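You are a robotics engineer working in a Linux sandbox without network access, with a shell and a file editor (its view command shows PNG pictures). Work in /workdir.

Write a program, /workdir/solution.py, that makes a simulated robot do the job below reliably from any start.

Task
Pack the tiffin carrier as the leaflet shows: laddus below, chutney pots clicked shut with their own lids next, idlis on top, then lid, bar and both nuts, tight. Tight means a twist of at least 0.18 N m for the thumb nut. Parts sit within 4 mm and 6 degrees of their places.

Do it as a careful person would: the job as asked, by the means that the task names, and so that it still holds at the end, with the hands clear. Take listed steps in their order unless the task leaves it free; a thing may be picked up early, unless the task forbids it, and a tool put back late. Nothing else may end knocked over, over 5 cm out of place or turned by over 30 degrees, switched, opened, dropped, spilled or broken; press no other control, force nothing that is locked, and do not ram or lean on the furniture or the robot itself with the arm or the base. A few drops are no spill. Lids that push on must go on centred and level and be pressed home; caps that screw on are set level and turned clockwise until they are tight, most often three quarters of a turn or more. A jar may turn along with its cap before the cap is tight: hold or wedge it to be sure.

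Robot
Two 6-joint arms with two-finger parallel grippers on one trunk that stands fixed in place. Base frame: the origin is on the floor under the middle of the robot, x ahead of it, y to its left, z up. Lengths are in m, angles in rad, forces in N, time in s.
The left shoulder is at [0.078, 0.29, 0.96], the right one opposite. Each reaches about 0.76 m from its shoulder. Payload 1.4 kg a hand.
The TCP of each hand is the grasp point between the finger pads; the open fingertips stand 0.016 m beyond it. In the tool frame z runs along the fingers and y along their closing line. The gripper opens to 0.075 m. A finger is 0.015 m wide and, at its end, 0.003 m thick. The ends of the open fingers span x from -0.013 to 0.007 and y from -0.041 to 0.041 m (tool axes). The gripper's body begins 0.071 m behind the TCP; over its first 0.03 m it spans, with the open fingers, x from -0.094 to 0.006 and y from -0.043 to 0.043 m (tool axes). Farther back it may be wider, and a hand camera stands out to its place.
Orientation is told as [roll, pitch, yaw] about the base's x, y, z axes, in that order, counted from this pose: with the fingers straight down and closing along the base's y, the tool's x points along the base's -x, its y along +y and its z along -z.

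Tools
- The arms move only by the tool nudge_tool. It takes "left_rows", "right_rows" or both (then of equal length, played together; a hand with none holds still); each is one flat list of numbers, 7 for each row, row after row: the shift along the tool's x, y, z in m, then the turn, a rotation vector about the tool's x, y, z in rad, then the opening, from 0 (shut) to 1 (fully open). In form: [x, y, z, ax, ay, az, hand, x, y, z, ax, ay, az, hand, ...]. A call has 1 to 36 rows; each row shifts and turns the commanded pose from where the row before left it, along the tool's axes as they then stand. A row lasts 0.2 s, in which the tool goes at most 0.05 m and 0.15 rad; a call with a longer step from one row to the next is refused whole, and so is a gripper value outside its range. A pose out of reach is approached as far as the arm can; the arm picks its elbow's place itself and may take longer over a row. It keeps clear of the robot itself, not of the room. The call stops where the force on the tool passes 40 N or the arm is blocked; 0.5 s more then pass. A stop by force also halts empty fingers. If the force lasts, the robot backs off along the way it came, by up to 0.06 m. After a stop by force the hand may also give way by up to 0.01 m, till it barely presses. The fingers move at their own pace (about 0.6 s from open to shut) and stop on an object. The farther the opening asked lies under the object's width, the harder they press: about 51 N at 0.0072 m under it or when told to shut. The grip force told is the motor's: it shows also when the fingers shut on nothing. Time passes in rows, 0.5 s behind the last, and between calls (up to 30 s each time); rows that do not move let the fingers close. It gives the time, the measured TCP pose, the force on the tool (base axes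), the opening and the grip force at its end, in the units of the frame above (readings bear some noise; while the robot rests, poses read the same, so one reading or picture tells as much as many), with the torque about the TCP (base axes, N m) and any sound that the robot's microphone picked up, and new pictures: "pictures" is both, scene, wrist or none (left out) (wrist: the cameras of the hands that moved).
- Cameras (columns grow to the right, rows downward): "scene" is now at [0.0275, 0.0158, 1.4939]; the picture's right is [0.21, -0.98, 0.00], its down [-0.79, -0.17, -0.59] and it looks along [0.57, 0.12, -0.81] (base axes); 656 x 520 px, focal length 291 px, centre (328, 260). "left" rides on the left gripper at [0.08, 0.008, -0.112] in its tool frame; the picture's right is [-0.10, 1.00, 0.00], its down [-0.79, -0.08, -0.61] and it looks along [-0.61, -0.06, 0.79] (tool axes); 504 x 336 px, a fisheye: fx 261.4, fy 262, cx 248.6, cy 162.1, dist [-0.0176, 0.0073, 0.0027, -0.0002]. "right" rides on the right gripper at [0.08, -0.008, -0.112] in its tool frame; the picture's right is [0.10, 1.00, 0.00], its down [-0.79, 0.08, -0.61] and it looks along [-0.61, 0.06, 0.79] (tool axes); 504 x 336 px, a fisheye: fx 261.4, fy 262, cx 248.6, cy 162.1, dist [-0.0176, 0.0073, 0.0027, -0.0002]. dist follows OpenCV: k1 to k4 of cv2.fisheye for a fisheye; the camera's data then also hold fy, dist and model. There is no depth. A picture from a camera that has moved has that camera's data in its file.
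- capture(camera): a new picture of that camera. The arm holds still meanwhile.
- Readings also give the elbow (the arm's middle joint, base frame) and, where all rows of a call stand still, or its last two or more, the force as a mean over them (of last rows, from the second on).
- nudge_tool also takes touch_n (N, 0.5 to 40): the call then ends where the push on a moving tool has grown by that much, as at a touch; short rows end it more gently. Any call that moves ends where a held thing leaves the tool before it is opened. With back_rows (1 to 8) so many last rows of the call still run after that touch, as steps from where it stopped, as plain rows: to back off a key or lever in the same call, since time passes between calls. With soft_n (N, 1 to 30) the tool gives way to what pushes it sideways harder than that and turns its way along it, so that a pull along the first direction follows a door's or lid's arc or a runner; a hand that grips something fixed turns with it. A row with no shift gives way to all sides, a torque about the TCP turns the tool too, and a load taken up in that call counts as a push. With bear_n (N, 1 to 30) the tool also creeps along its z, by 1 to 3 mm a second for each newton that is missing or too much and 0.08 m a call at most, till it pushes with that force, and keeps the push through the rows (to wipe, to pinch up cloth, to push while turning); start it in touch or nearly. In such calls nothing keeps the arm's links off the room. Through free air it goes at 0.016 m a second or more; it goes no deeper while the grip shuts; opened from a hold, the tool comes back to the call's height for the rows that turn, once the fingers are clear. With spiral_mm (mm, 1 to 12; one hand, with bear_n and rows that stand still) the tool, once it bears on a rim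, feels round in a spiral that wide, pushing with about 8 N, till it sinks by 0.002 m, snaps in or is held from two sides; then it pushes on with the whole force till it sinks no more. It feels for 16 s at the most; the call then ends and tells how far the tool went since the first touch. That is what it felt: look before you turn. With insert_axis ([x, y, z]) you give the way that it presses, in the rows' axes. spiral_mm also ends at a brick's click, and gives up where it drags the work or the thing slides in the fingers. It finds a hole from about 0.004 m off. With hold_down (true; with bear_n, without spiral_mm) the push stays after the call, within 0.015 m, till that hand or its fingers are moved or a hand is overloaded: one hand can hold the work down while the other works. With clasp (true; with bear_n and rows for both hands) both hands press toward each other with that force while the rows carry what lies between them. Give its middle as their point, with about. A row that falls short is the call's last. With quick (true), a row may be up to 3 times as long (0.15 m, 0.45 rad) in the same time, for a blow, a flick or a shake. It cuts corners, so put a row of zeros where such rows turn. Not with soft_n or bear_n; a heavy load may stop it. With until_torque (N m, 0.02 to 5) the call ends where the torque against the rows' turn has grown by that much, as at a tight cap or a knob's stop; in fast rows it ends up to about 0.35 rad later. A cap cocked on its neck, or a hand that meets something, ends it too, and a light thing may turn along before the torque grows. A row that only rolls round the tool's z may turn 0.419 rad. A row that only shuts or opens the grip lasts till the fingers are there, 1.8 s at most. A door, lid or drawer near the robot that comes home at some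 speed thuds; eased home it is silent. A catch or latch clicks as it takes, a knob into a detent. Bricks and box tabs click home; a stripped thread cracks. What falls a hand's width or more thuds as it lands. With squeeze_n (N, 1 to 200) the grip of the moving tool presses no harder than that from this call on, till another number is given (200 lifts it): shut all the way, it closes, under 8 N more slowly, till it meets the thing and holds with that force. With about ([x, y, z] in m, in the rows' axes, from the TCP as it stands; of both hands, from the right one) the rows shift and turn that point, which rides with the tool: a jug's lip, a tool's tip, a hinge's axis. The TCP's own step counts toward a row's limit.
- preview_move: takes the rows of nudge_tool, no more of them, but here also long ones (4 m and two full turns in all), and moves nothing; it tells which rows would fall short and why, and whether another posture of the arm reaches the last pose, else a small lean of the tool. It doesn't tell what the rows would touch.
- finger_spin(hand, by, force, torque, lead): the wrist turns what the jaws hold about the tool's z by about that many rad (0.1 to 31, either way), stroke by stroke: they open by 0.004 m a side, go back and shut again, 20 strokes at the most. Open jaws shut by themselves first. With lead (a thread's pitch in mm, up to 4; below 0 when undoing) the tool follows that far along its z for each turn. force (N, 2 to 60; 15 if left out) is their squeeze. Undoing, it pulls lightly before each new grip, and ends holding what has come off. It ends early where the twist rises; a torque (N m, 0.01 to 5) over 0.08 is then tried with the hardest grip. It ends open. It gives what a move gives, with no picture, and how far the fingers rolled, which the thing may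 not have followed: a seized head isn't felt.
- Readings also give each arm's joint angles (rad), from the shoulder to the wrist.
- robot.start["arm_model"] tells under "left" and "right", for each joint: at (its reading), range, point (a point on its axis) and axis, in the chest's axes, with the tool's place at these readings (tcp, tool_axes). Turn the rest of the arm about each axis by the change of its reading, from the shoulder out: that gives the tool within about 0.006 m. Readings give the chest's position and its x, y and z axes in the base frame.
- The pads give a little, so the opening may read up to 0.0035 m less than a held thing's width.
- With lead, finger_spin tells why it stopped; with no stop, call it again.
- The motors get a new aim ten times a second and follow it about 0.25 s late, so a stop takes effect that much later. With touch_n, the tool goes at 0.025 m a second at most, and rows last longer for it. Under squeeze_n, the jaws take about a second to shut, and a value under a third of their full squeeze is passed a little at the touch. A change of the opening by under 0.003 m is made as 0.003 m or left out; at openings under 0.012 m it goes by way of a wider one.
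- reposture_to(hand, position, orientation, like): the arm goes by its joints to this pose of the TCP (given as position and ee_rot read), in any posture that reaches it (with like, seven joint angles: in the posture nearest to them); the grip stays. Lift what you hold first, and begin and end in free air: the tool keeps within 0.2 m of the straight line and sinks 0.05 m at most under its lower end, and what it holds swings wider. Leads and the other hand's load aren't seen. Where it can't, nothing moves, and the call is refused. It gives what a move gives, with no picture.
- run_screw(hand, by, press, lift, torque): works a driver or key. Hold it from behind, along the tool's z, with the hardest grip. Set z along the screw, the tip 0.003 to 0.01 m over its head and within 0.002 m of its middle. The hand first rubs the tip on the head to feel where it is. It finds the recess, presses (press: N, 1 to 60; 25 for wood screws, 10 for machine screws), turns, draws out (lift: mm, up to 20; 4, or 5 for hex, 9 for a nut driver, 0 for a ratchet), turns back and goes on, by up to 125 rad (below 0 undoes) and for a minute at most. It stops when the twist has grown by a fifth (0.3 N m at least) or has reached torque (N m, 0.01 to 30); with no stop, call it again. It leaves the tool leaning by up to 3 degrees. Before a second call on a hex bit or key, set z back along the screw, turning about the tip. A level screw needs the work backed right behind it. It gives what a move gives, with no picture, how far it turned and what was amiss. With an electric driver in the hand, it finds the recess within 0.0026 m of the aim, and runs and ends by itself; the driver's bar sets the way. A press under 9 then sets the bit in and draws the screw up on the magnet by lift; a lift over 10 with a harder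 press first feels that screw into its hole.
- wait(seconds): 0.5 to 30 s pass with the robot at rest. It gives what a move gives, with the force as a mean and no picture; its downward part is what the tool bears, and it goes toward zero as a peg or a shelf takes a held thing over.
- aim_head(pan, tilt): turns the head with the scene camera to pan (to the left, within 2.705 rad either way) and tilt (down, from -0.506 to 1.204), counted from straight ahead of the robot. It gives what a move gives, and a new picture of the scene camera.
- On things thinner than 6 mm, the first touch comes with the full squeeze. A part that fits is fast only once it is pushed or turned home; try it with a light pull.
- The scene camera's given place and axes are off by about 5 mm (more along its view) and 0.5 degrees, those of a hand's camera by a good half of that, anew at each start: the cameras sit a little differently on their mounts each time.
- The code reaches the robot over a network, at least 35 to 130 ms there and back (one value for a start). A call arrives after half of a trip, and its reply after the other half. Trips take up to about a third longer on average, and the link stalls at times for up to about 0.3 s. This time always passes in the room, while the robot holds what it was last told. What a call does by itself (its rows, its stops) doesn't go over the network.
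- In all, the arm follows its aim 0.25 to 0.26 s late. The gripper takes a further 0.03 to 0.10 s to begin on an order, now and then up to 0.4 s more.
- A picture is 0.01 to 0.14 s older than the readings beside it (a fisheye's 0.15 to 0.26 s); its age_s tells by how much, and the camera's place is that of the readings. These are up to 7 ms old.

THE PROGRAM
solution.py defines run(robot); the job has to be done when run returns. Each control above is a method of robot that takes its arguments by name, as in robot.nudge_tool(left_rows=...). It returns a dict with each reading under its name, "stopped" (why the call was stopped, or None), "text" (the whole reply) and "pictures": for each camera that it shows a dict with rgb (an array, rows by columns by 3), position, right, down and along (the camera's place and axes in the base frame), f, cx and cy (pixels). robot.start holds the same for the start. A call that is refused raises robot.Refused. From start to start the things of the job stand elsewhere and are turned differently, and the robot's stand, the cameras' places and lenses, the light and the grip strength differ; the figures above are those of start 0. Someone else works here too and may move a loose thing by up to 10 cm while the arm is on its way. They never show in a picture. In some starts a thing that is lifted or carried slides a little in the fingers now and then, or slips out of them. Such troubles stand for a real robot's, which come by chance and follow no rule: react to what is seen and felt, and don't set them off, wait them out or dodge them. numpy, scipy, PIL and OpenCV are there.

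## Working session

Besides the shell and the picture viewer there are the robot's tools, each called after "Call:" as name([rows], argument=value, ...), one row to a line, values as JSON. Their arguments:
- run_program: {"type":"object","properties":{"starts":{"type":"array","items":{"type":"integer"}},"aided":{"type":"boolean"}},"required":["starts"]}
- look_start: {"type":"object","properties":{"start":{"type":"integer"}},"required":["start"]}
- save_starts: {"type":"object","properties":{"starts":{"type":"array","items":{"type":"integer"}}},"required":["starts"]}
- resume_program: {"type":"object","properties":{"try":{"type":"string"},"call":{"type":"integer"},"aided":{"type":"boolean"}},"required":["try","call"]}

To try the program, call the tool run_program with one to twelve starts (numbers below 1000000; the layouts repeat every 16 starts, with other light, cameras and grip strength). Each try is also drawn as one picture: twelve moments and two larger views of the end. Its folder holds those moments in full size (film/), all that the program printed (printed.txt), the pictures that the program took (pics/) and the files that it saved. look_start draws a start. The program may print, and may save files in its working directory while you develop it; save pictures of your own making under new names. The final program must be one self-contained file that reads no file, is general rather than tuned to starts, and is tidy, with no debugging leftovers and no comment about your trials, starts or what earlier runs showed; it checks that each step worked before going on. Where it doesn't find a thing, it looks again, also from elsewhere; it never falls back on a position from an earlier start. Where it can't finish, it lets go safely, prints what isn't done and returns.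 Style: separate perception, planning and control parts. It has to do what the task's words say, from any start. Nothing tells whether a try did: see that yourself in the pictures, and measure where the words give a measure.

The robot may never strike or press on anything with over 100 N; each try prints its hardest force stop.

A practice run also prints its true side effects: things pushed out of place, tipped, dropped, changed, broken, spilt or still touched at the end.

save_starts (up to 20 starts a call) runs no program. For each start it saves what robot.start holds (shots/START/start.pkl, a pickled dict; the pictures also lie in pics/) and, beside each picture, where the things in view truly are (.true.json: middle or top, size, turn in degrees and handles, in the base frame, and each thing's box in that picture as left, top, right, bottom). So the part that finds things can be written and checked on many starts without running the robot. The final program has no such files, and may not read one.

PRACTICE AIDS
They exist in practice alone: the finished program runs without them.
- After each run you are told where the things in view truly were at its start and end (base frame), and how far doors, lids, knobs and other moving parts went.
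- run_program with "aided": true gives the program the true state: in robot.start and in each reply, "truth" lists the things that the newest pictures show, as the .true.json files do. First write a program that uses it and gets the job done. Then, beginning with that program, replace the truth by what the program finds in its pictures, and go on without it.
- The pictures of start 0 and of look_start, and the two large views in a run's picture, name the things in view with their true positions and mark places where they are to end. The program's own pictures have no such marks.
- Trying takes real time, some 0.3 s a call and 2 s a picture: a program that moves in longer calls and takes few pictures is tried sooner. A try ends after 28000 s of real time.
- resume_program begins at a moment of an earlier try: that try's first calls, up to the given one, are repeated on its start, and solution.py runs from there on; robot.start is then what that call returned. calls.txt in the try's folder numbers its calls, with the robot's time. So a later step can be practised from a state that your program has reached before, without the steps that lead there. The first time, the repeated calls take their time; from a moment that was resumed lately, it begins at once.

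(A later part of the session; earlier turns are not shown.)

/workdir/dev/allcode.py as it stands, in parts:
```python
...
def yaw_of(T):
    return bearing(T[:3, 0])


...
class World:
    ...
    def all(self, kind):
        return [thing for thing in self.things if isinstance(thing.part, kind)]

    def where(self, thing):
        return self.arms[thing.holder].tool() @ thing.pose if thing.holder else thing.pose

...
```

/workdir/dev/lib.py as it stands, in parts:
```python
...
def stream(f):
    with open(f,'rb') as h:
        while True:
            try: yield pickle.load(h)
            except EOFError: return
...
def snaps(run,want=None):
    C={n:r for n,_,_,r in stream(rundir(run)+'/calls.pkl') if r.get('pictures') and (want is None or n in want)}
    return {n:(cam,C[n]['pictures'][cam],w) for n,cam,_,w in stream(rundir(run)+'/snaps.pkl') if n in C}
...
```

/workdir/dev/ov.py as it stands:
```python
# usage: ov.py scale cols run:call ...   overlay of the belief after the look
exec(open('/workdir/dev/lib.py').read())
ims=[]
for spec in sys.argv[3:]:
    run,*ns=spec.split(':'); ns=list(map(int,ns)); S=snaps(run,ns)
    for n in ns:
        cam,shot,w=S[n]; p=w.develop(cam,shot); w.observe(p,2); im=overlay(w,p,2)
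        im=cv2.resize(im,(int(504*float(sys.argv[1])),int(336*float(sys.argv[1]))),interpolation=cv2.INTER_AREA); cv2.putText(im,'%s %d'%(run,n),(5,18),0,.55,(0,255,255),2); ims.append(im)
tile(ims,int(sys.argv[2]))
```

```bash
cd /workdir; awk '/STEP 20/{f=1} /STEP 22/{exit} f' runs/027_start32/log.txt | grep -v -E "pulse |settle" | cut -c1-190 | head -50; grep -E "^\[[0-9]+\] look l" runs/027_start32/log.txt | head -30 | cut -c1-150
```

```text
[496] STEP 20 the lid
[497]   move r 26 [ 209. -302. 1001.] err [-1.  -2.1  1.1] 0.5deg dq [-3. -4. -1.  4.  9. -5.] bend 1.71 F [-1.5, -1.2, -2.2] w 42.5
[498]   move l 20 [464. 559. 803.] err [-0.3 -0.9 -1.7] 0.3deg dq [ 0.  3.  1. -1. -2.  4.] bend 1.18 F [0.3, 1.3, -0.5] w 48.3
[499] look l cam 0.5mm 0.06deg tra:98 lid:54(1.3,2.6)
[500]   move l 7 [464. 559. 769.] err [-0.8 -0.2 -1.6] 0.2deg dq [ 0. -0.  8. -8.  2. -2.] bend 1.22 F [-1.2, -1.2, -1.4] w 48.3
[501] look l cam 0.6mm 0.07deg tra:100 lid:52
[503]   move l 7 [465. 559. 801.] err [ 0.3 -0.5 -1.5] 0.2deg dq [ 1.  5. -4.  2. -0. -1.] bend 1.18 F [2.5, 1.1, -1.1] w 34.7
[504] look l cam 0.3mm 0.04deg tra:96 lid:51(0.4,6.7)
[505]   move l 32 [484. 159. 966.] err [ 1.8 -0.4 -1.2] 0.3deg dq [-1.  8. -8. -0. -3. -5.] bend 0.66 F [6.2, -1.5, 1.4] w 34.7
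[506] look l cam 0.8mm 0.15deg fra:66(2.4,0.3) bar:93 div:61(2.3,0.4)
[507]   move l 11 [415. 117. 960.] err [-0.  -0.8  2.8] 0.4deg dq [ 3. -6. -3.  1.  4.  3.] bend 1.12 F [2.0, 0.4, 0.7] w 34.7
[508] look l cam 0.8mm 0.03deg tra:84 bar:90 idl:92(1.2,0.0) div:67(1.0,0.0)
[509]   move l 5 [415. 118. 947.] err [0.3 0.1 0.5] 0.1deg dq [-0. -1. -1.  0.  0. -2.] bend 1.19 F [2.3, -0.7, 1.0] w 34.7
[510] look l cam 0.4mm 0.02deg tra:84 bar:87 idl:71 div:77
[511]   move l 8 [414. 118. 936.] err [0.3 0.  1.7] 0.2deg dq [-0. -4. -2.  1.  0. -1.] bend 1.18 F [-0.8, 0.1, -1.5] w 34.7
[511]   DIP lid [-0.1 -0.5 -6.8] frame unseen 0.70
[512] look l cam 0.2mm 0.03deg tra:88 bar:81 div:72 lid:54(0.3,4.9)
[513]   move l 4 [414. 118. 932.] err [-0.2  0.2 -0.3] 0.1deg dq [-0.  0.  0.  0.  0. -0.] bend 1.18 F [-2.6, 0.5, -2.0] w 34.7
[514] look l cam 0.1mm 0.01deg tra:96 bar:88 div:65 lid:52(0.3,0.5)
[515]   move l 7 [414. 118. 915.] err [-0.5 -0.3 -1.1] 0.3deg dq [ 1.  4. -2.  2. -1. -0.] bend 1.30 F [3.6, -0.7, -0.1] w 34.7
[516] look l cam 0.2mm 0.04deg tra:100 fra:65 bar:85
[517]   move l 4 [414. 117. 909.] err [ 0.3 -0.7  2.7] 0.2deg dq [ 2. -2. -8.  7.  1. -0.] bend 1.33 F [-0.2, 0.4, -0.2] w 34.7
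[517]   LEAVE lid [ 0.7 -0.3 -0.3  1.4 -2.2 -1.7]
[520]   move l 9 [415. 117. 959.] err [ 0.3 -0.6 -0.4] 0.2deg dq [ 1. -1.  4. -6.  0.  0.] bend 1.16 F [2.2, -0.4, -0.4] w 44.5
[521] look l cam 0.4mm 0.10deg tra:100 fra:87 bar:78 lid:60(0.8,5.0)
[521]   APPROVE lid [ -0.1   0.2   0.4   7.8  -4.6 -24.1] 0.60
[521] CHECKPOINT 20
[521] TRUE frame [413. 110.] -41.0| tin(-1,1,z9,y-1) tin(0,-0,z54,y0) tin(0,-0,z99,y-1) lid(0,1,z144,y84) laddu(24,24,z13,t5) idli(24,22,z105) laddu(-23,25,z14,t1) idli(22,-22,z105) laddu(23
[521] STEP 21 the bar
[522]   move l 33 [140. 478. 991.] err [ 0.2 -1.6  0.7] 0.4deg dq [ 5. -6.  2.  2. -0. -2.] bend 1.63 F [0.3, -0.3, -1.4] w 44.5
[523]   move r 24 [ 645. -106.  827.] err [-0.3  0.2  0.5] 0.4deg dq [ 2.  0. -3.  4.  5.  6.] bend 0.67 F [-6.2, -3.5, -1.1] w 66.3
[524] look r cam 1.0mm 0.11deg tra:97 nut:85(2.3,0.0) nut:78(3.1,0.0) bar:88
[525]   move r 7 [ 645. -106.  790.] err [-0.  -0.2 -2.9] 0.4deg dq [-1.  4.  5. -9. -0.  6.] bend 0.71 F [-4.2, -1.1, -1.3] w 66.3
[529] look r cam 0.2mm 0.06deg tra:97 nut:80 nut:85 bar:87
[531]   move r 7 [ 642. -107.  823.] err [-3.2 -1.3 -4. ] 1.0deg dq [-0.  3.  3. 11. -1. -0.] bend 0.67 F [8.5, 3.4, -1.0] w 48.3
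[532] look r cam 0.4mm 0.03deg nut:74 nut:83 bar:88(0.4,1.2)
[533]   move r 27 [408. 104. 977.] err [-1.5 -2.8 -4.8] 1.2deg dq [-1.  6.  0. 14.  2. -0.] bend 1.02 F [1.2, 0.8, -1.9] w 48.3
[534] look r cam 0.2mm 0.03deg fra:100(3.6,0.5) bar:86(0.2,0.9) lid:63(1.2,1.4)
[536]   move r 4 [404. 106. 970.] err [-2.3 -1.4 -2. ] 0.7deg dq [ 2. -1.  4.  8.  1. -2.] bend 1.06 F [3.8, 4.2, 0.2] w 48.3
[537] look r cam 0.0mm 0.00deg bar:85(0.2,0.5)
[540] look r cam 0.4mm 0.02deg fra:100 bar:85(0.1,0.5) lid:52
[541]   move r 8 [406. 108. 969.] err [0.1 0.3 9.7] 1.0deg dq [  0. -17.  -4.   3.   1.  -1.] bend 1.05 F [-3.9, -4.7, -1.0] w 48.3
[541]   DIP bar [ 0.6 -0.2  1.2] frame seen 1.00
[542] look r cam 0.0mm 0.00deg bar:87(0.3,0.1)
[543]   move r 8 [406. 108. 982.] err [-0.3 -0.1  0.3] 0.1deg dq [-0. -2.  3. -1. -2.  1.] bend 1.05 F [-1.6, -2.5, -3.5] w 48.3
[544]   move r 4 [405. 108. 973.] err [-0.6  1.3  1.6] 0.5deg dq [ 2. -4.  4. -7. -1. -2.] bend 1.05 F [0.8, -0.1, -1.3] w 48.3
[545] look r cam 0.3mm 0.04deg fra:100 bar:89(0.2,0.0) lid:57
[551] look r cam 0.2mm 0.01deg fra:100 bar:86(0.1,0.1) lid:52
[560] look r cam 0.1mm 0.02deg fra:100 bar:89(0.2,0.1) lid:54
[561]   move r 8 [406. 107. 968.] err [0.5 0.7 9.1] 1.1deg dq [  1. -15.  -4.   1.   2.  -0.] bend 1.04 F [-3.8, -2.6, -1.9] w 48.3
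[34] look l cam 4.4mm 2.32deg tra:80(0.7,0.1) fra:93
[36] look l cam 0.9mm 0.17deg tra:83 fra:99
[38] look l cam 4.3mm 0.70deg tra:64 fra:91
[40] look l cam 1.9mm 0.36deg tra:67
[43] look l cam 1.8mm 0.15deg tra:75
[45] look l cam 0.9mm 0.21deg tra:70 fra:98
[47] look l cam 1.6mm 0.39deg tra:97 tin:96 tin:81 tin:74 lid:99
[49] look l cam 1.0mm 0.10deg tra:100 tin:97 tin:85 tin:98 lid:98
[52] look l cam 0.8mm 0.11deg tra:100 fra:85 tin:88 tin:95 tin:93 lid:81
[54] look l cam 1.7mm 0.26deg tra:100 fra:94 lad:100 lad:100 idl:100 idl:100 redC:81 greC:80 lad:94 idl:100 bar:83 tin:85
[56] look l cam 0.4mm 0.03deg tra:100 fra:93 tin:67
[61] look l cam 0.5mm 0.09deg tra:100 fra:98(0.8,0.1) lad:78 lad:75 idl:100 idl:100 redC:95 gre:100 bar:71
[63] look l cam 0.4mm 0.05deg tra:100 fra:98 lad:100 lad:88 idl:97 idl:100 redC:65 bar:73 div:87
[66] look l cam 0.6mm 0.19deg tra:97 fra!10(0.1,0.0) lad:81 lad:88 idl:100 idl:100 redC:96 gre:86
[68] look l cam 0.4mm 0.28deg tra:100 tra:100 fra!18(0.1,0.0) lad:100 lad:100 idl:100 idl:100 redC:98 greC:86 gre:95 lad:88 lad:91 idl:100 bar:75 idl:
[70] look l cam 0.5mm 0.15deg tra:100 tra:100 fra!16(0.1,0.0) lad:97 lad:94 idl:100 idl:97 redC:100 greC:98 gre:86 lad:94 lad:100 idl:97 bar:77 idl:10
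[78] look l cam 0.6mm 0.17deg tra:98(0.8,0.0) tra:100(1.1,0.1) fra:91(23.5,12.2) lad:100(0.8,0.0) lad:100(0.9,0.0) idl:93(0.9,0.0) idl:97(0.9,0.0) red
[80] look l cam 1.0mm 0.09deg tra:100 tra:100 fra:98 lad:64 idl:100 redC:97 gre:100 lad:56 lad:88 div:78 div:94
[83] look l cam 0.3mm 0.02deg tra:100 tra:100 fra:98 idl:100 redC:97 gre:88 lad:50 lad:70
[86] look l cam 0.6mm 0.11deg tra:79 tra:100 fra!11(0.2,0.0) lad:62 lad:100 lad:88 lad:84
[88] look l cam 0.7mm 0.16deg tra:98 fra!11(0.2,0.0) gre:68 bar:67
[90] look l cam 0.6mm 0.09deg tra:100 fra:84(24.2,8.2) gre:58 lad:80 bar:69
[104] look l cam 0.2mm 0.03deg tra:88 fra:80(9.8,0.1) lad:75 lad:88 gre:93 bar:81
[106] look l cam 0.8mm 0.08deg fra:80 div:95 pot:93 div:82 lid:100
[112] look l cam 0.7mm 0.09deg fra:87 div:83 pot:85 div:67 lid:100
[115] look l cam 0.3mm 0.08deg fra:82 div:94 pot:91 div:86(0.6,1.2) lid:100
[117] look l cam 0.7mm 0.12deg tra:100 fra:93 div:82 div:68(0.3,0.2)
[119] look l cam 0.7mm 0.09deg fra:100 div:85 div:80(0.2,0.1)
[122] look l cam 0.3mm 0.06deg fra:100 lad:100 div:84 div:75(0.1,0.0)
[124] look l cam 0.3mm 0.07deg fra:81 lad:100 div:83 div:75(0.3,0.2)
```

```bash
cd /workdir; export OMP_NUM_THREADS=1; cat dev/moved.py; python3 - <<'E'
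import sys; sys.path.insert(0,'/workdir/dev')
from lib import *
last=None
for n,_,_,r in stream('runs/027_start32/calls.pkl'):
    for x in r.get('truth') or []:
        if x['name']=='tiffin lid' and n<510:
            k=(tuple(x['centre']),x['yaw'])
            if k!=last: print(n,k)
            last=k
for n,cam,_,w in stream('runs/027_start32/snaps.pkl'):
    if w.all(Lid) and n<505 and cam=='left':
        t=w.all(Lid)[0]; print(n,(w.where(t)[:3,3]*1e3).round(),round(np.degrees(yaw_of(w.where(t)))),t.sight,round(t.share,2),end=' | ')
E
python3 dev/ov.py 1 3 027_start32:115:499:504:506:508:521
```

```text
# usage: moved.py run...   jumps of things in the truth while no hand is at them
exec(open('/workdir/dev/lib.py').read())
for d in sum([sorted(glob.glob('/workdir/runs/%s*'%r)) for r in sys.argv[1:]],[]):
    last={}; out=[]; track=[]
    for n,name,kw,r in stream(d+'/calls.pkl'):
        if 'left_position' in r: track.append((n,np.array([r['left_position'],r['right_position']])))
        for x in r.get('truth') or []:
            key=x.get('id',x['name']); c=np.array(x['centre'])
            same=[y for y in r['truth'] if y['name']==x['name']]
            olds=last.setdefault(x['name'],[])
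            if olds and min(np.linalg.norm(c-o[1]) for o in olds)>0.006 and c[2]<0.85 and np.linalg.norm(track[-1][1]-c,axis=1).min()>0.03:
                o=min(olds,key=lambda o:np.linalg.norm(c-o[1]))
                if n>60 and x['foot_top_z'][0]<0.7475: out.append('%d %s %s->%s t%s'%(n,x['name'],(o[1]*1e3).round()[:2],(c*1e3).round()[:2],x['tilt']))
            olds[:]=[o for o in olds if np.linalg.norm(c-o[1])>0.006]+[(n,c)]
    print(d[-11:],'; '.join(out)[:600])
1 ((0.473, 0.559, 0.753), -41.0)
502 ((0.473, 0.559, 0.754), -41.0)
503 ((0.473, 0.559, 0.785), -41.0)
505 ((0.484, 0.152, 0.95), -143.0)
507 ((0.415, 0.111, 0.944), -143.0)
509 ((0.414, 0.111, 0.932), -142.0)
47 [470. 561. 744.] 139 seen 1.0 | 49 [470. 561. 744.] 139 seen 0.99 | 52 [469. 561. 744.] 139 seen 0.98 | 54 [470. 561. 744.] 139 seen 0.81 | 56 [469. 561. 744.] 139 unseen 0.81 | 61 [470. 561. 744.] 139 seen 0.88 | 63 [470. 561. 744.] 139 unseen 0.88 | 66 [470. 561. 744.] 139 unseen 0.88 | 68 [470. 561. 744.] 139 unseen 0.88 | 70 [470. 561. 744.] 139 unseen 0.0 | 78 [470. 561. 744.] 139 unseen 0.0 | 80 [471. 560. 744.] 139 unseen 1.0 | 83 [471. 560. 744.] 139 unseen 1.0 | 86 [471. 560. 744.] 139 unseen 1.0 | 88 [471. 560. 744.] 139 unseen 1.0 | 90 [471. 560. 744.] 139 unseen 1.0 | 104 [471. 560. 744.] 139 unseen 1.0 | 106 [471. 560. 744.] 139 unseen 1.0 | 112 [471. 560. 744.] 139 seen 1.0 | 115 [471. 560. 744.] 139 seen 1.0 | 117 [471. 560. 744.] 139 seen 1.0 | 119 [471. 560. 744.] 139 unseen 1.0 | 122 [471. 560. 744.] 139 unseen 1.0 | 124 [471. 560. 744.] 139 unseen 1.0 | 126 [471. 560. 744.] 139 unseen 1.0 | 131 [471. 560. 744.] 139 unseen 1.0 | 221 [470. 561. 744.] 65 unseen 0.46 | 224 [470. 561. 744.] 65 unseen 0.46 | 227 [470. 561. 744.] 65 unseen 0.46 | 230 [470. 561. 744.] 65 unseen 0.46 |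 232 [470. 561. 744.] 65 unseen 0.46 | 235 [470. 561. 744.] 65 unseen 0.46 | 237 [470. 561. 744.] 65 unseen 0.46 | 239 [470. 561. 744.] 65 unseen 0.46 | 241 [470. 561. 744.] 65 unseen 0.46 | 254 [470. 561. 744.] 65 unseen 0.46 | 371 [470. 561. 744.] 65 seen 0.55 | 375 [470. 561. 744.] 65 unseen 0.55 | 378 [470. 561. 744.] 65 unseen 0.55 | 380 [470. 561. 744.] 65 unseen 0.55 | 382 [470. 561. 744.] 65 unseen 0.55 | 384 [470. 561. 744.] 65 unseen 0.55 | 386 [470. 561. 744.] 65 unseen 0.55 | 388 [470. 561. 744.] 65 unseen 0.55 | 390 [470. 561. 744.] 65 unseen 0.55 | 392 [470. 561. 744.] 65 unseen 0.55 | 399 [470. 561. 744.] 65 unseen 0.55 | 499 [470. 561. 744.] 65 unseen 0.43 | 501 [471. 560. 744.] 67 seen 0.54 | 504 [471. 560. 776.] 67 seen 0.52 | 
```

View /workdir/dev/v.png

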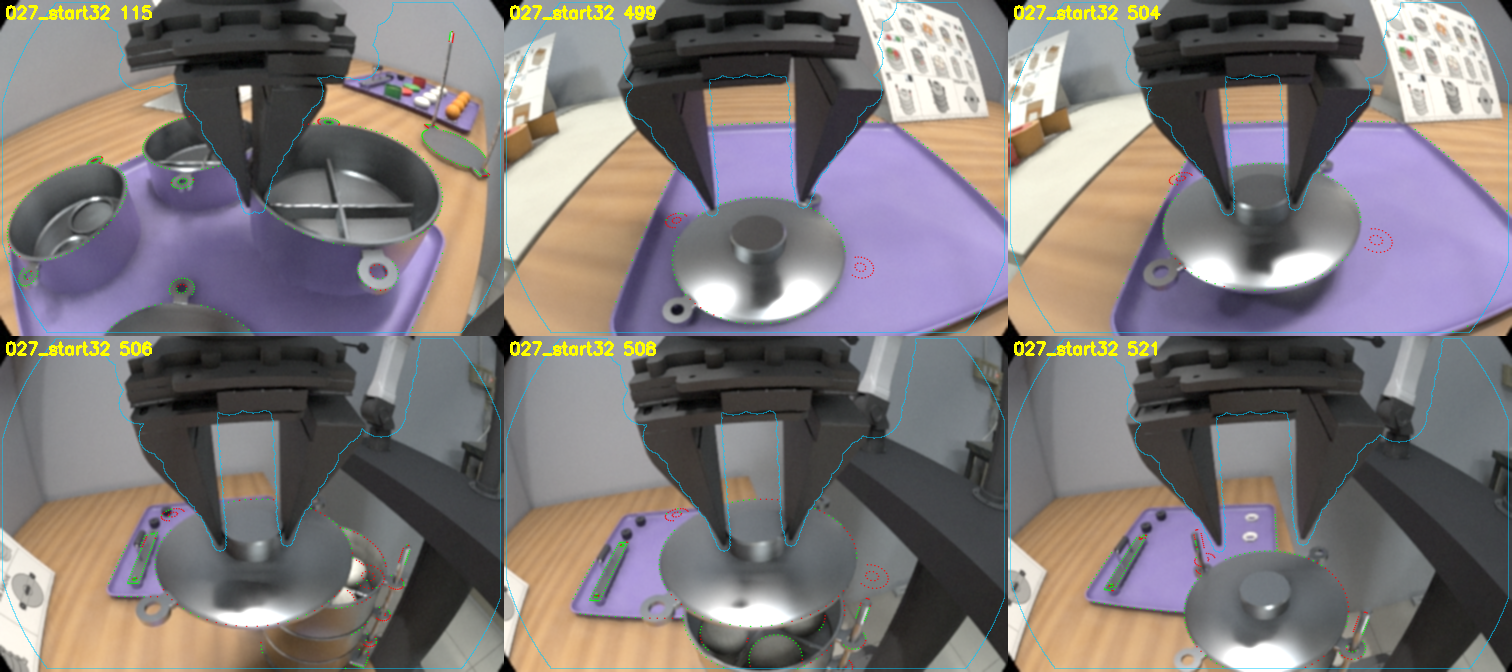

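```bash
cd /workdir && wc -l src/*.py && cat src/e_world.py
```

```text
   167 src/a_geometry.py
   221 src/b_arm.py
   322 src/c_parts.py
   240 src/d_picture.py
   409 src/e_world.py
   341 src/f_plan.py
   361 src/g_control.py
   110 src/h_job.py
   280 src/i_steps.py
   278 src/j_pack.py
  2729 total
# =====================================================================================
# Perception 2: the world. One Kalman filter holds the errors of both arms, of the scene
# camera and of every thing's pose, so each picture calibrates the robot as well.
# =====================================================================================

HANDS = ("left", "right")
CELL = 0.002
GOOD_SHARE, CLEAR_SHARE = 0.5, 0.7      # of a part's edges that lie where they should
SLIDE = np.array([0.0006, 0.0001, 0.0006, 0.008, 0.015, 0.008])     # of a thing in the fingers, between two looks


def other_hand(hand):
    return HANDS[1 - HANDS.index(hand)]


def on_level(shift, yaw):
    """Spread of a pose that may change only by sliding on a level top."""
    return np.array([shift, shift, 0.0, 0.0, 0.0, yaw])


def all_round(shift, angle):
    return np.array([shift] * 3 + [angle] * 3)


def first_spread(part):
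    spread = on_level(0.004, 0.08 if part.period else 0.0)
    spread[2] = LADDU_CUP if isinstance(part, Laddu) else 0.0
    return spread


def placed_cans(cans, T):
    cans = np.array(cans, float).reshape(-1, 6)
    feet = apply(T, cans[:, [0, 1, 4]])
    return np.c_[feet[:, :2], cans[:, 2:4], feet[:, 2], feet[:, 2] + cans[:, 5] - cans[:, 4]]


class Thing:
    def __init__(self, part, T, slot):
        self.part = part
        self.pose = T           # in the holder's tool frame while it is held, else in the base frame
        self.slot = slot
        self.holder = None
        self.packed = False     # moves along with the frame
        self.done = False       # is where the leaflet wants it
        self.covered = False    # no longer worth looking for
        self.home = T           # where it last stood loose
        self.lost = False
        self.sight = "unseen"   # in the last picture: "seen", "missed" or "unseen"
        self.share = 0.0
        self.credit = 0         # times seen, less times missed

    def __repr__(self):
        return self.part.name

    @property
    def opening(self):
        """Of the fingers on their way to it."""
        return self.part.width + (self.part.release + 0.002 if self.packed else self.part.spare)


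class World:
    def __init__(self, start):
        self.arms = {hand: ArmModel(start, hand) for hand in HANDS}
        self.slots = {"left": slice(0, 36), "right": slice(36, 72), "scene": slice(72, 78)}
        self.doubt = np.diag(np.r_[ArmModel.SPREAD, ArmModel.SPREAD, 0.005, 0.005, 0.008, [0.01] * 3] ** 2)
        self.scene_error = np.zeros(6)
        self.last_q = {hand: arm.q for hand, arm in self.arms.items()}
        self.gains = {camera: (np.ones(3), 0) for camera in self.slots}
        self.things = []

    # ---- state ----

    def add(self, part, T, spread):
        n = len(self.doubt)
        self.things.append(Thing(part, T, slice(n, n + 6)))
        self.doubt = np.pad(self.doubt, (0, 6))
        self.doubt[n:, n:] = np.diag(spread ** 2)
        return self.things[-1]

    def remove(self, thing):
        self.things.remove(thing)
        self.doubt[thing.slot] = 0
        self.doubt[:, thing.slot] = 0

    def state(self):
        return (self.doubt.copy(), self.scene_error, [arm.errors.copy() for arm in self.arms.values()],
                [thing.pose for thing in self.things])

    def restore(self, state):
        """Forgets what was learnt since that state."""
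        self.doubt, self.scene_error = state[0].copy(), state[1]
        for arm, errors in zip(self.arms.values(), state[2]):
            arm.errors = errors.copy()
        for thing, T in zip(self.things, state[3]):
            thing.pose = T

    def all(self, kind):
        return [thing for thing in self.things if isinstance(thing.part, kind)]

    def where(self, thing):
        return self.arms[thing.holder].tool() @ thing.pose if thing.holder else thing.pose

    def camera(self, picture):
        if picture.camera == "scene":
            return picture.stated @ small_move(self.scene_error)
        return self.arms[picture.camera].camera()

    def cans(self, without=()):
        """Bulk of the things, in the base frame."""
        return np.vstack([placed_cans([], np.eye(4))] + [placed_cans(thing.part.cans(), self.where(thing))
                                                         for thing in self.things if not (thing in without or thing.lost)])

    def ground(self, point):
        """Height of the tray or table under a point."""
        for tray in self.all(Tray):
            x, y, _ = np.abs(apply(inverse(tray.pose), point))
            if x < TRAY_HALF_X and y < TRAY_HALF_Y:
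                return TABLE_Z + TRAY_FLOOR
        return TABLE_Z

    def hand_motion(self, hand):
        J = np.zeros((6, len(self.doubt)))
        if hand:
            J[:, self.slots[hand]] = self.arms[hand].sensitivity()
        return J

    def camera_motion(self, picture):
        J = self.hand_motion(picture.camera if picture.camera in HANDS else None)
        last = self.slots[picture.camera].stop
        J[:, last - 6:last] = adjoint(self.camera(picture))
        return J

    def relative_motion(self, thing, motion):
        """How a thing moves (in its own frame) with the state, against something that has this motion."""
        J = adjoint(inverse(self.where(thing))) @ (self.hand_motion(thing.holder) - motion)
        J[:, thing.slot] += np.eye(6)
        return J

    def correct(self, x):
        for hand, arm in self.arms.items():
            arm.errors = arm.errors + x[self.slots[hand]]
        self.scene_error = self.scene_error + x[self.slots["scene"]]
        for thing in self.things:
            thing.pose = thing.pose @ small_move(x[thing.slot])

    def loosen(self, things, spread, about_pose=None):
        """These things may have moved together by so much, in the axes of a pose (else of the first)."""
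        about_pose = self.where(things[0]) if about_pose is None else about_pose
        G = np.zeros((len(self.doubt), 6))
        for thing in things:
            G[thing.slot] = adjoint(inverse(self.where(thing)) @ about_pose) * spread
        self.doubt += G @ G.T

    def group(self, thing):
        return [thing] + [other for other in self.things if thing.packed and other.packed and other is not thing]

    def hand_over(self, thing, holder):
        """Lets a thing ride with a hand, or with the table if the holder is None."""
        T, J = self.where(thing), self.relative_motion(thing, self.hand_motion(holder))
        self.doubt[thing.slot] = J @ self.doubt
        self.doubt[:, thing.slot] = self.doubt @ J.T
        thing.holder = holder
        thing.pose = inverse(self.arms[holder].tool()) @ T if holder else T

    def put(self, thing, T, spread, on=None):
        """Sets a thing's pose (base frame) afresh; if it rests on another, it shares that one's doubt."""
        thing.pose, thing.holder, thing.lost = T, None, False
        thing.packed, thing.done = bool(on) or isinstance(thing.part, Frame), False
        J = np.zeros((6, len(self.doubt)))
        if on:
            J[:, on.slot] = adjoint(inverse(T) @ on.pose)
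        self.doubt[thing.slot] = J @ self.doubt
        self.doubt[:, thing.slot] = self.doubt @ J.T
        self.doubt[thing.slot, thing.slot] += np.diag(spread ** 2)

    def set_down(self, thing):
        """A thing has come to stand level on the table or a tray, about under where it left the hand."""
        T = self.where(thing)
        self.put(thing, flat_pose(*T[:2, 3], self.ground(T[:3, 3]), yaw_of(T)), first_spread(thing.part))

    def let_drift(self):
        """What the arm models do not explain changes as the arms move."""
        for hand, arm in self.arms.items():
            keep = 0.98 * np.exp(-np.linalg.norm((arm.q - self.last_q[hand]) * [3, 3, 3, 2, 2, 1]))
            index = np.arange(len(self.doubt))[self.slots[hand]][ArmModel.DRIFT]
            arm.errors[ArmModel.DRIFT] *= keep
            self.doubt[index] *= keep
            self.doubt[:, index] *= keep
            self.doubt[index, index] += (1 - keep ** 2) * ArmModel.DRIFT_SPREAD ** 2
            self.last_q[hand] = arm.q

    # ---- pictures ----

    def develop(self, camera, shot):
        """Makes a picture of a shot: colours balanced, the robot masked out."""
        (old, weight), (new, count) = self.gains[camera], colour_gains(shot)
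        if count:
            self.gains[camera] = (old * weight + new * count) / (weight + count), weight + count
        picture = Picture(camera, shot, self.gains[camera][0])
        self.let_drift()
        to_camera = inverse(self.camera(picture))
        for hand, arm in self.arms.items():
            if hand == camera:
                picture.cover(carried(to_camera @ arm.tool(), hand_spheres(arm.opening)[:-len(CAMERA_BOOM)]), 4)
            else:
                picture.cover(carried(to_camera, arm.spheres()), 5)
        return picture

    def shown(self, picture, part, T, without):
        """Which points of a part's outline are in plain view at this pose."""
        camera = self.camera(picture)
        eye = apply(inverse(T), camera[:3, 3])
        points = joined(part.outline(eye))[0]
        seen = apply(inverse(camera) @ T, points)
        shown = (seen[:, 2] > 0.02) & (np.linalg.norm(seen, axis=1) < (1.5 if picture.camera == "scene" else 0.55))
        if (shown & picture.is_free(picture.pixel(seen))).sum() < 8:
            return np.zeros(len(points), bool)
        if part.period:
            shown &= ~hidden(points, eye, np.array(part.cans()), -0.0007)
        return shown & ~hidden(apply(T, points) + 0.0015 * EZ, camera[:3, 3], self.cans(without), 0.001)

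    def observe(self, picture, tries=1):
        """Fits every known thing in the picture, the surest first, and learns from each."""
        for thing in sorted(self.things, key=lambda t: (t.holder != picture.camera, -t.part.radius)):
            thing.sight = "unseen"
            if not (thing.covered or thing.lost):
                self.track(picture, thing, tries)

    def track(self, picture, thing, tries=1):
        shown = self.shown(picture, thing.part, self.where(thing), [thing])
        if not shown.any():
            return
        J = self.relative_motion(thing, self.camera_motion(picture))
        doubt = J @ self.doubt @ J.T + np.diag(on_level(0.001, 0.015 if thing.part.period else 0.0) ** 2)
        guess = inverse(self.camera(picture)) @ self.where(thing)
        if isinstance(thing.part, Tray) and np.trace(doubt[:3, :3]) > 0.005 ** 2:
            guess, doubt = rough_tray_pose(picture, guess, doubt)
        best, dice = None, np.random.default_rng(0)
        for attempt in range(tries):
            off = dice.multivariate_normal(np.zeros(6), doubt, check_valid="ignore") * (attempt > 0)
            sighting = Sighting(picture, thing.part, guess @ small_move(off), doubt, shown)
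            if best is None or sighting.support > best.support:
                best = sighting
            if best.share > 0.8:
                break
        thing.share, thing.sight = best.share, "unseen"
        if best.expected < max(12, 0.2 * len(shown)):
            return
        if best.share >= GOOD_SHARE:
            thing.sight = "seen"
            thing.credit += 1
            self.fuse(picture, thing, best)
        elif best.share < 0.35:
            thing.sight = "missed"
            thing.credit -= 1

    def regain(self, picture, thing, spread, about_pose=None, sinking=False):
        """Looks for a thing in a wider range round where it should be; if sinking, it can only be lower down."""
        before, sight, share, place = self.state(), thing.sight, thing.share, self.where(thing)
        self.loosen([thing], spread, about_pose)
        self.track(picture, thing, 10)
        x, y, z = (self.where(thing) - place)[:3, 3]
        if thing.sight != "seen" or thing.share < 0.55 + 0.45 * share or sinking and -z < max(np.hypot(x, y), 0.002):
            self.restore(before)
            thing.sight, thing.share = sight, share

    def fuse(self, picture, thing, sighting):
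        def linearised():
            miss = move_of(inverse(self.where(thing)) @ self.camera(picture) @ sighting.pose)
            H = sighting.rows @ self.relative_motion(thing, self.camera_motion(picture))
            return sighting.rows @ miss + sighting.rest, H, H @ self.doubt @ H.T + np.eye(len(H))

        miss, H, S = linearised()
        if miss @ np.linalg.solve(S, miss) > 30:
            if thing.holder and sighting.share < CLEAR_SHARE:
                return
            if thing.holder:
                self.loosen([thing], 4 * SLIDE, self.arms[thing.holder].tool())
            elif thing.packed:
                self.loosen(self.group(thing), on_level(0.002, 0.02))
                self.loosen([thing], all_round(0.0005, 0.005) * (not isinstance(thing.part, Frame)))
            elif not isinstance(thing.part, Tray):
                self.loosen([thing], on_level(0.003, 0.03 if thing.part.period else 0.0))
            miss, H, S = linearised()
        noise = max(1.0, miss @ np.linalg.solve(S, miss) / 12)
        x = np.zeros(len(self.doubt))
        for _ in range(2):
            miss, H, S = linearised()
            gain = np.linalg.solve(S + (noise ** 2 - 1) * np.eye(len(H)), H @ self.doubt).T
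            step = gain @ (miss + H @ x) - x
            self.correct(step)
            x += step
        self.doubt -= gain @ H @ self.doubt
        self.doubt = (self.doubt + self.doubt.T) / 2

    # ---- finding things afresh ----

    def top_view(self, picture, colour, centre, half):
        """Cells on a level through the centre: their places, which have the colour, which are in view."""
        ticks = np.arange(-half, half, CELL)
        places = (grid(ticks, ticks, [0.0]) + centre).reshape(len(ticks), len(ticks), 3)
        seen = apply(inverse(self.camera(picture)), places)
        at = picture.pixel(seen)
        free = picture.is_free(at) & (seen[..., 2] > 0.02)
        return places, np.float32(free & picture.has_colour(at, colour)), np.float32(free)

    def find_trays(self, picture):
        """Poses of the trays that show in the picture."""
        places, purple, _ = self.top_view(picture, "purple", np.array([0.55, 0.0, TABLE_Z + TRAY_RIM]), 0.85)
        purple = cv2.morphologyEx(np.uint8(purple), cv2.MORPH_OPEN, np.ones((3, 3), np.uint8))
        labels, count = ndimage.label(ndimage.binary_closing(purple, iterations=3))
        poses = []
        for label in range(1, count + 1):
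            points = np.float32(places[labels == label][:, :2])
            if len(points) * CELL ** 2 > 0.025:
                (x, y), size, angle = cv2.minAreaRect(points)
                if 0.27 < min(size) and max(size) < 0.38:
                    poses.append(flat_pose(x, y, TABLE_Z, wrap(np.radians(angle), np.pi / 2)))
        return poses

    def patches(self, picture, part, centre, half):
        """Places and turns at which a patch of the part's colour has about its shape, the best first."""
        places, coloured, free = self.top_view(picture, part.colour, centre + EZ * part.face, half + 0.09)
        cans = np.array(part.cans(), float)
        size = int((np.abs(cans[:, 0]) + cans[:, 3]).max() / CELL) + 6
        cells = grid(*[np.arange(-size, size + 1) * CELL] * 2, [0.0])
        yaws = np.arange(0, part.period, np.pi / 18) if part.period else [0.0]
        scores = []
        for yaw in yaws:
            local = cells @ turn(EZ * yaw)
            outside = (np.linalg.norm(local[:, None, :2] - cans[:, :2], axis=2) - cans[:, 3]).min(1)
            score = 0.0
            for sign, kernel in ((1, (outside < 0) & (outside > -0.025)), (-1, (outside > 0.003) & (outside < 0.011))):
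                kernel = np.float32(kernel.reshape(2 * size + 1, -1)) / kernel.sum()
                score += sign * cv2.filter2D(coloured, -1, kernel) / np.maximum(cv2.filter2D(free, -1, kernel), 0.6)
            scores.append(score)
        best = np.max(scores, 0)
        near = np.abs(places - centre)[..., :2].max(-1) < half
        peaks = np.argwhere(near & (best > 0.22) & (best >= ndimage.maximum_filter(best, 11)))
        peaks = sorted(map(tuple, peaks), key=lambda cell: -best[cell])[:10]
        return [(places[cell], yaws[np.argmax([score[cell] for score in scores])]) for cell in peaks]

    def is_vacant(self, part, T):
        return not any(self.overlaps(part, T, other.part, other.pose) for other in self.things
                       if not (other.lost or other.holder))

    def find(self, picture, part, centre, half, level=None):
        """Poses at which a part that is not yet known shows near a place, the clearest first."""
        level_at = self.ground if level is None else lambda point: level
        found = []
        for place, yaw in self.patches(picture, part, np.r_[centre[:2], level_at(centre)], half):
            T = flat_pose(*place[:2], level_at(place), yaw)
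            if not self.is_vacant(part, T):
                continue
            camera, shown = self.camera(picture), self.shown(picture, part, T, [])
            if shown.sum() < 0.4 * len(shown):
                continue
            doubt = np.diag(np.array([0.004, 0.004, 0.001, 0.004, 0.004, 0.1 if part.period else 0.0]) ** 2)
            sighting = Sighting(picture, part, inverse(camera) @ T, doubt, shown, lenient=False)
            if sighting.share > 0.6 and sighting.expected > 0.4 * len(shown):
                T = camera @ sighting.pose
                found.append((sighting.support, flat_pose(*T[:2, 3], level_at(place), yaw_of(T))))
        return [T for _, T in sorted(found, key=lambda pair: -pair[0])]

    def refind(self, picture, thing, half=0.13, centre=None):
        """Looks for a thing that may have been moved; the carrier moves as a whole."""
        carrying, old = thing.packed and thing.part.period, thing.pose
        group = self.group(thing) if carrying else [thing]
        for member in group:
            member.lost = True
        found = self.find(picture, thing.part, old[:3, 3] if centre is None else centre, half,
                          old[2, 3] if carrying else None)
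        for member in group:
            member.lost = False
        if found:
            new = min(found[0] @ thing.part.turns(), key=lambda T: gap(T, old)[1])
            if carrying:
                for member in group:
                    member.pose = new @ inverse(old) @ member.pose
                self.loosen(group, first_spread(thing.part))
            else:
                self.put(thing, new, first_spread(thing.part))
            self.track(picture, thing)
        return bool(found)

    @staticmethod
    def overlaps(part, T, other, other_T):
        if isinstance(other, Tray) or not -other.height + 0.005 < other_T[2, 3] - T[2, 3] < part.height - 0.005:
            return False
        return any(np.linalg.norm((apply(other_T, [x, y, 0]) - T[:3, 3])[:2]) < 0.8 * (r + part.radius)
                   for x, y, _, r, _, _ in other.cans() if not (other.height > part.height + 0.01 and r > 0.05
                                                                and T[2, 3] > other_T[2, 3] + 0.001))

    def seat_evidence(self, picture, tin):
        """Positive where a tin shows the two seats of the pots, negative where it shows dividers."""
        T = inverse(self.camera(picture)) @ self.where(tin)
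        eye = inverse(T)[:3, 3]
        seats = [ring(np.array([s * SEAT_X, 0, SEAT_H]), SEAT_R, "steel", 40) for s in (1, -1)]
        walls = [line(-0.05 * a + EZ * DIVIDER_H, 0.05 * a + EZ * DIVIDER_H, b, "steel", 40) for a, b in ((EX, EY), (EY, EX))]
        means = []
        for points, _, out, _ in (joined(seats), joined(walls)):
            strength, free = picture.line_strength(apply(T, points), out @ T[:3, :3].T)
            free &= ~hidden(points, eye, np.array(tin.part.cans()), 0.001)
            if free.sum() < 20:
                return 0.0
            means.append(np.median(strength[free]))
        return float(means[0] - means[1])
```

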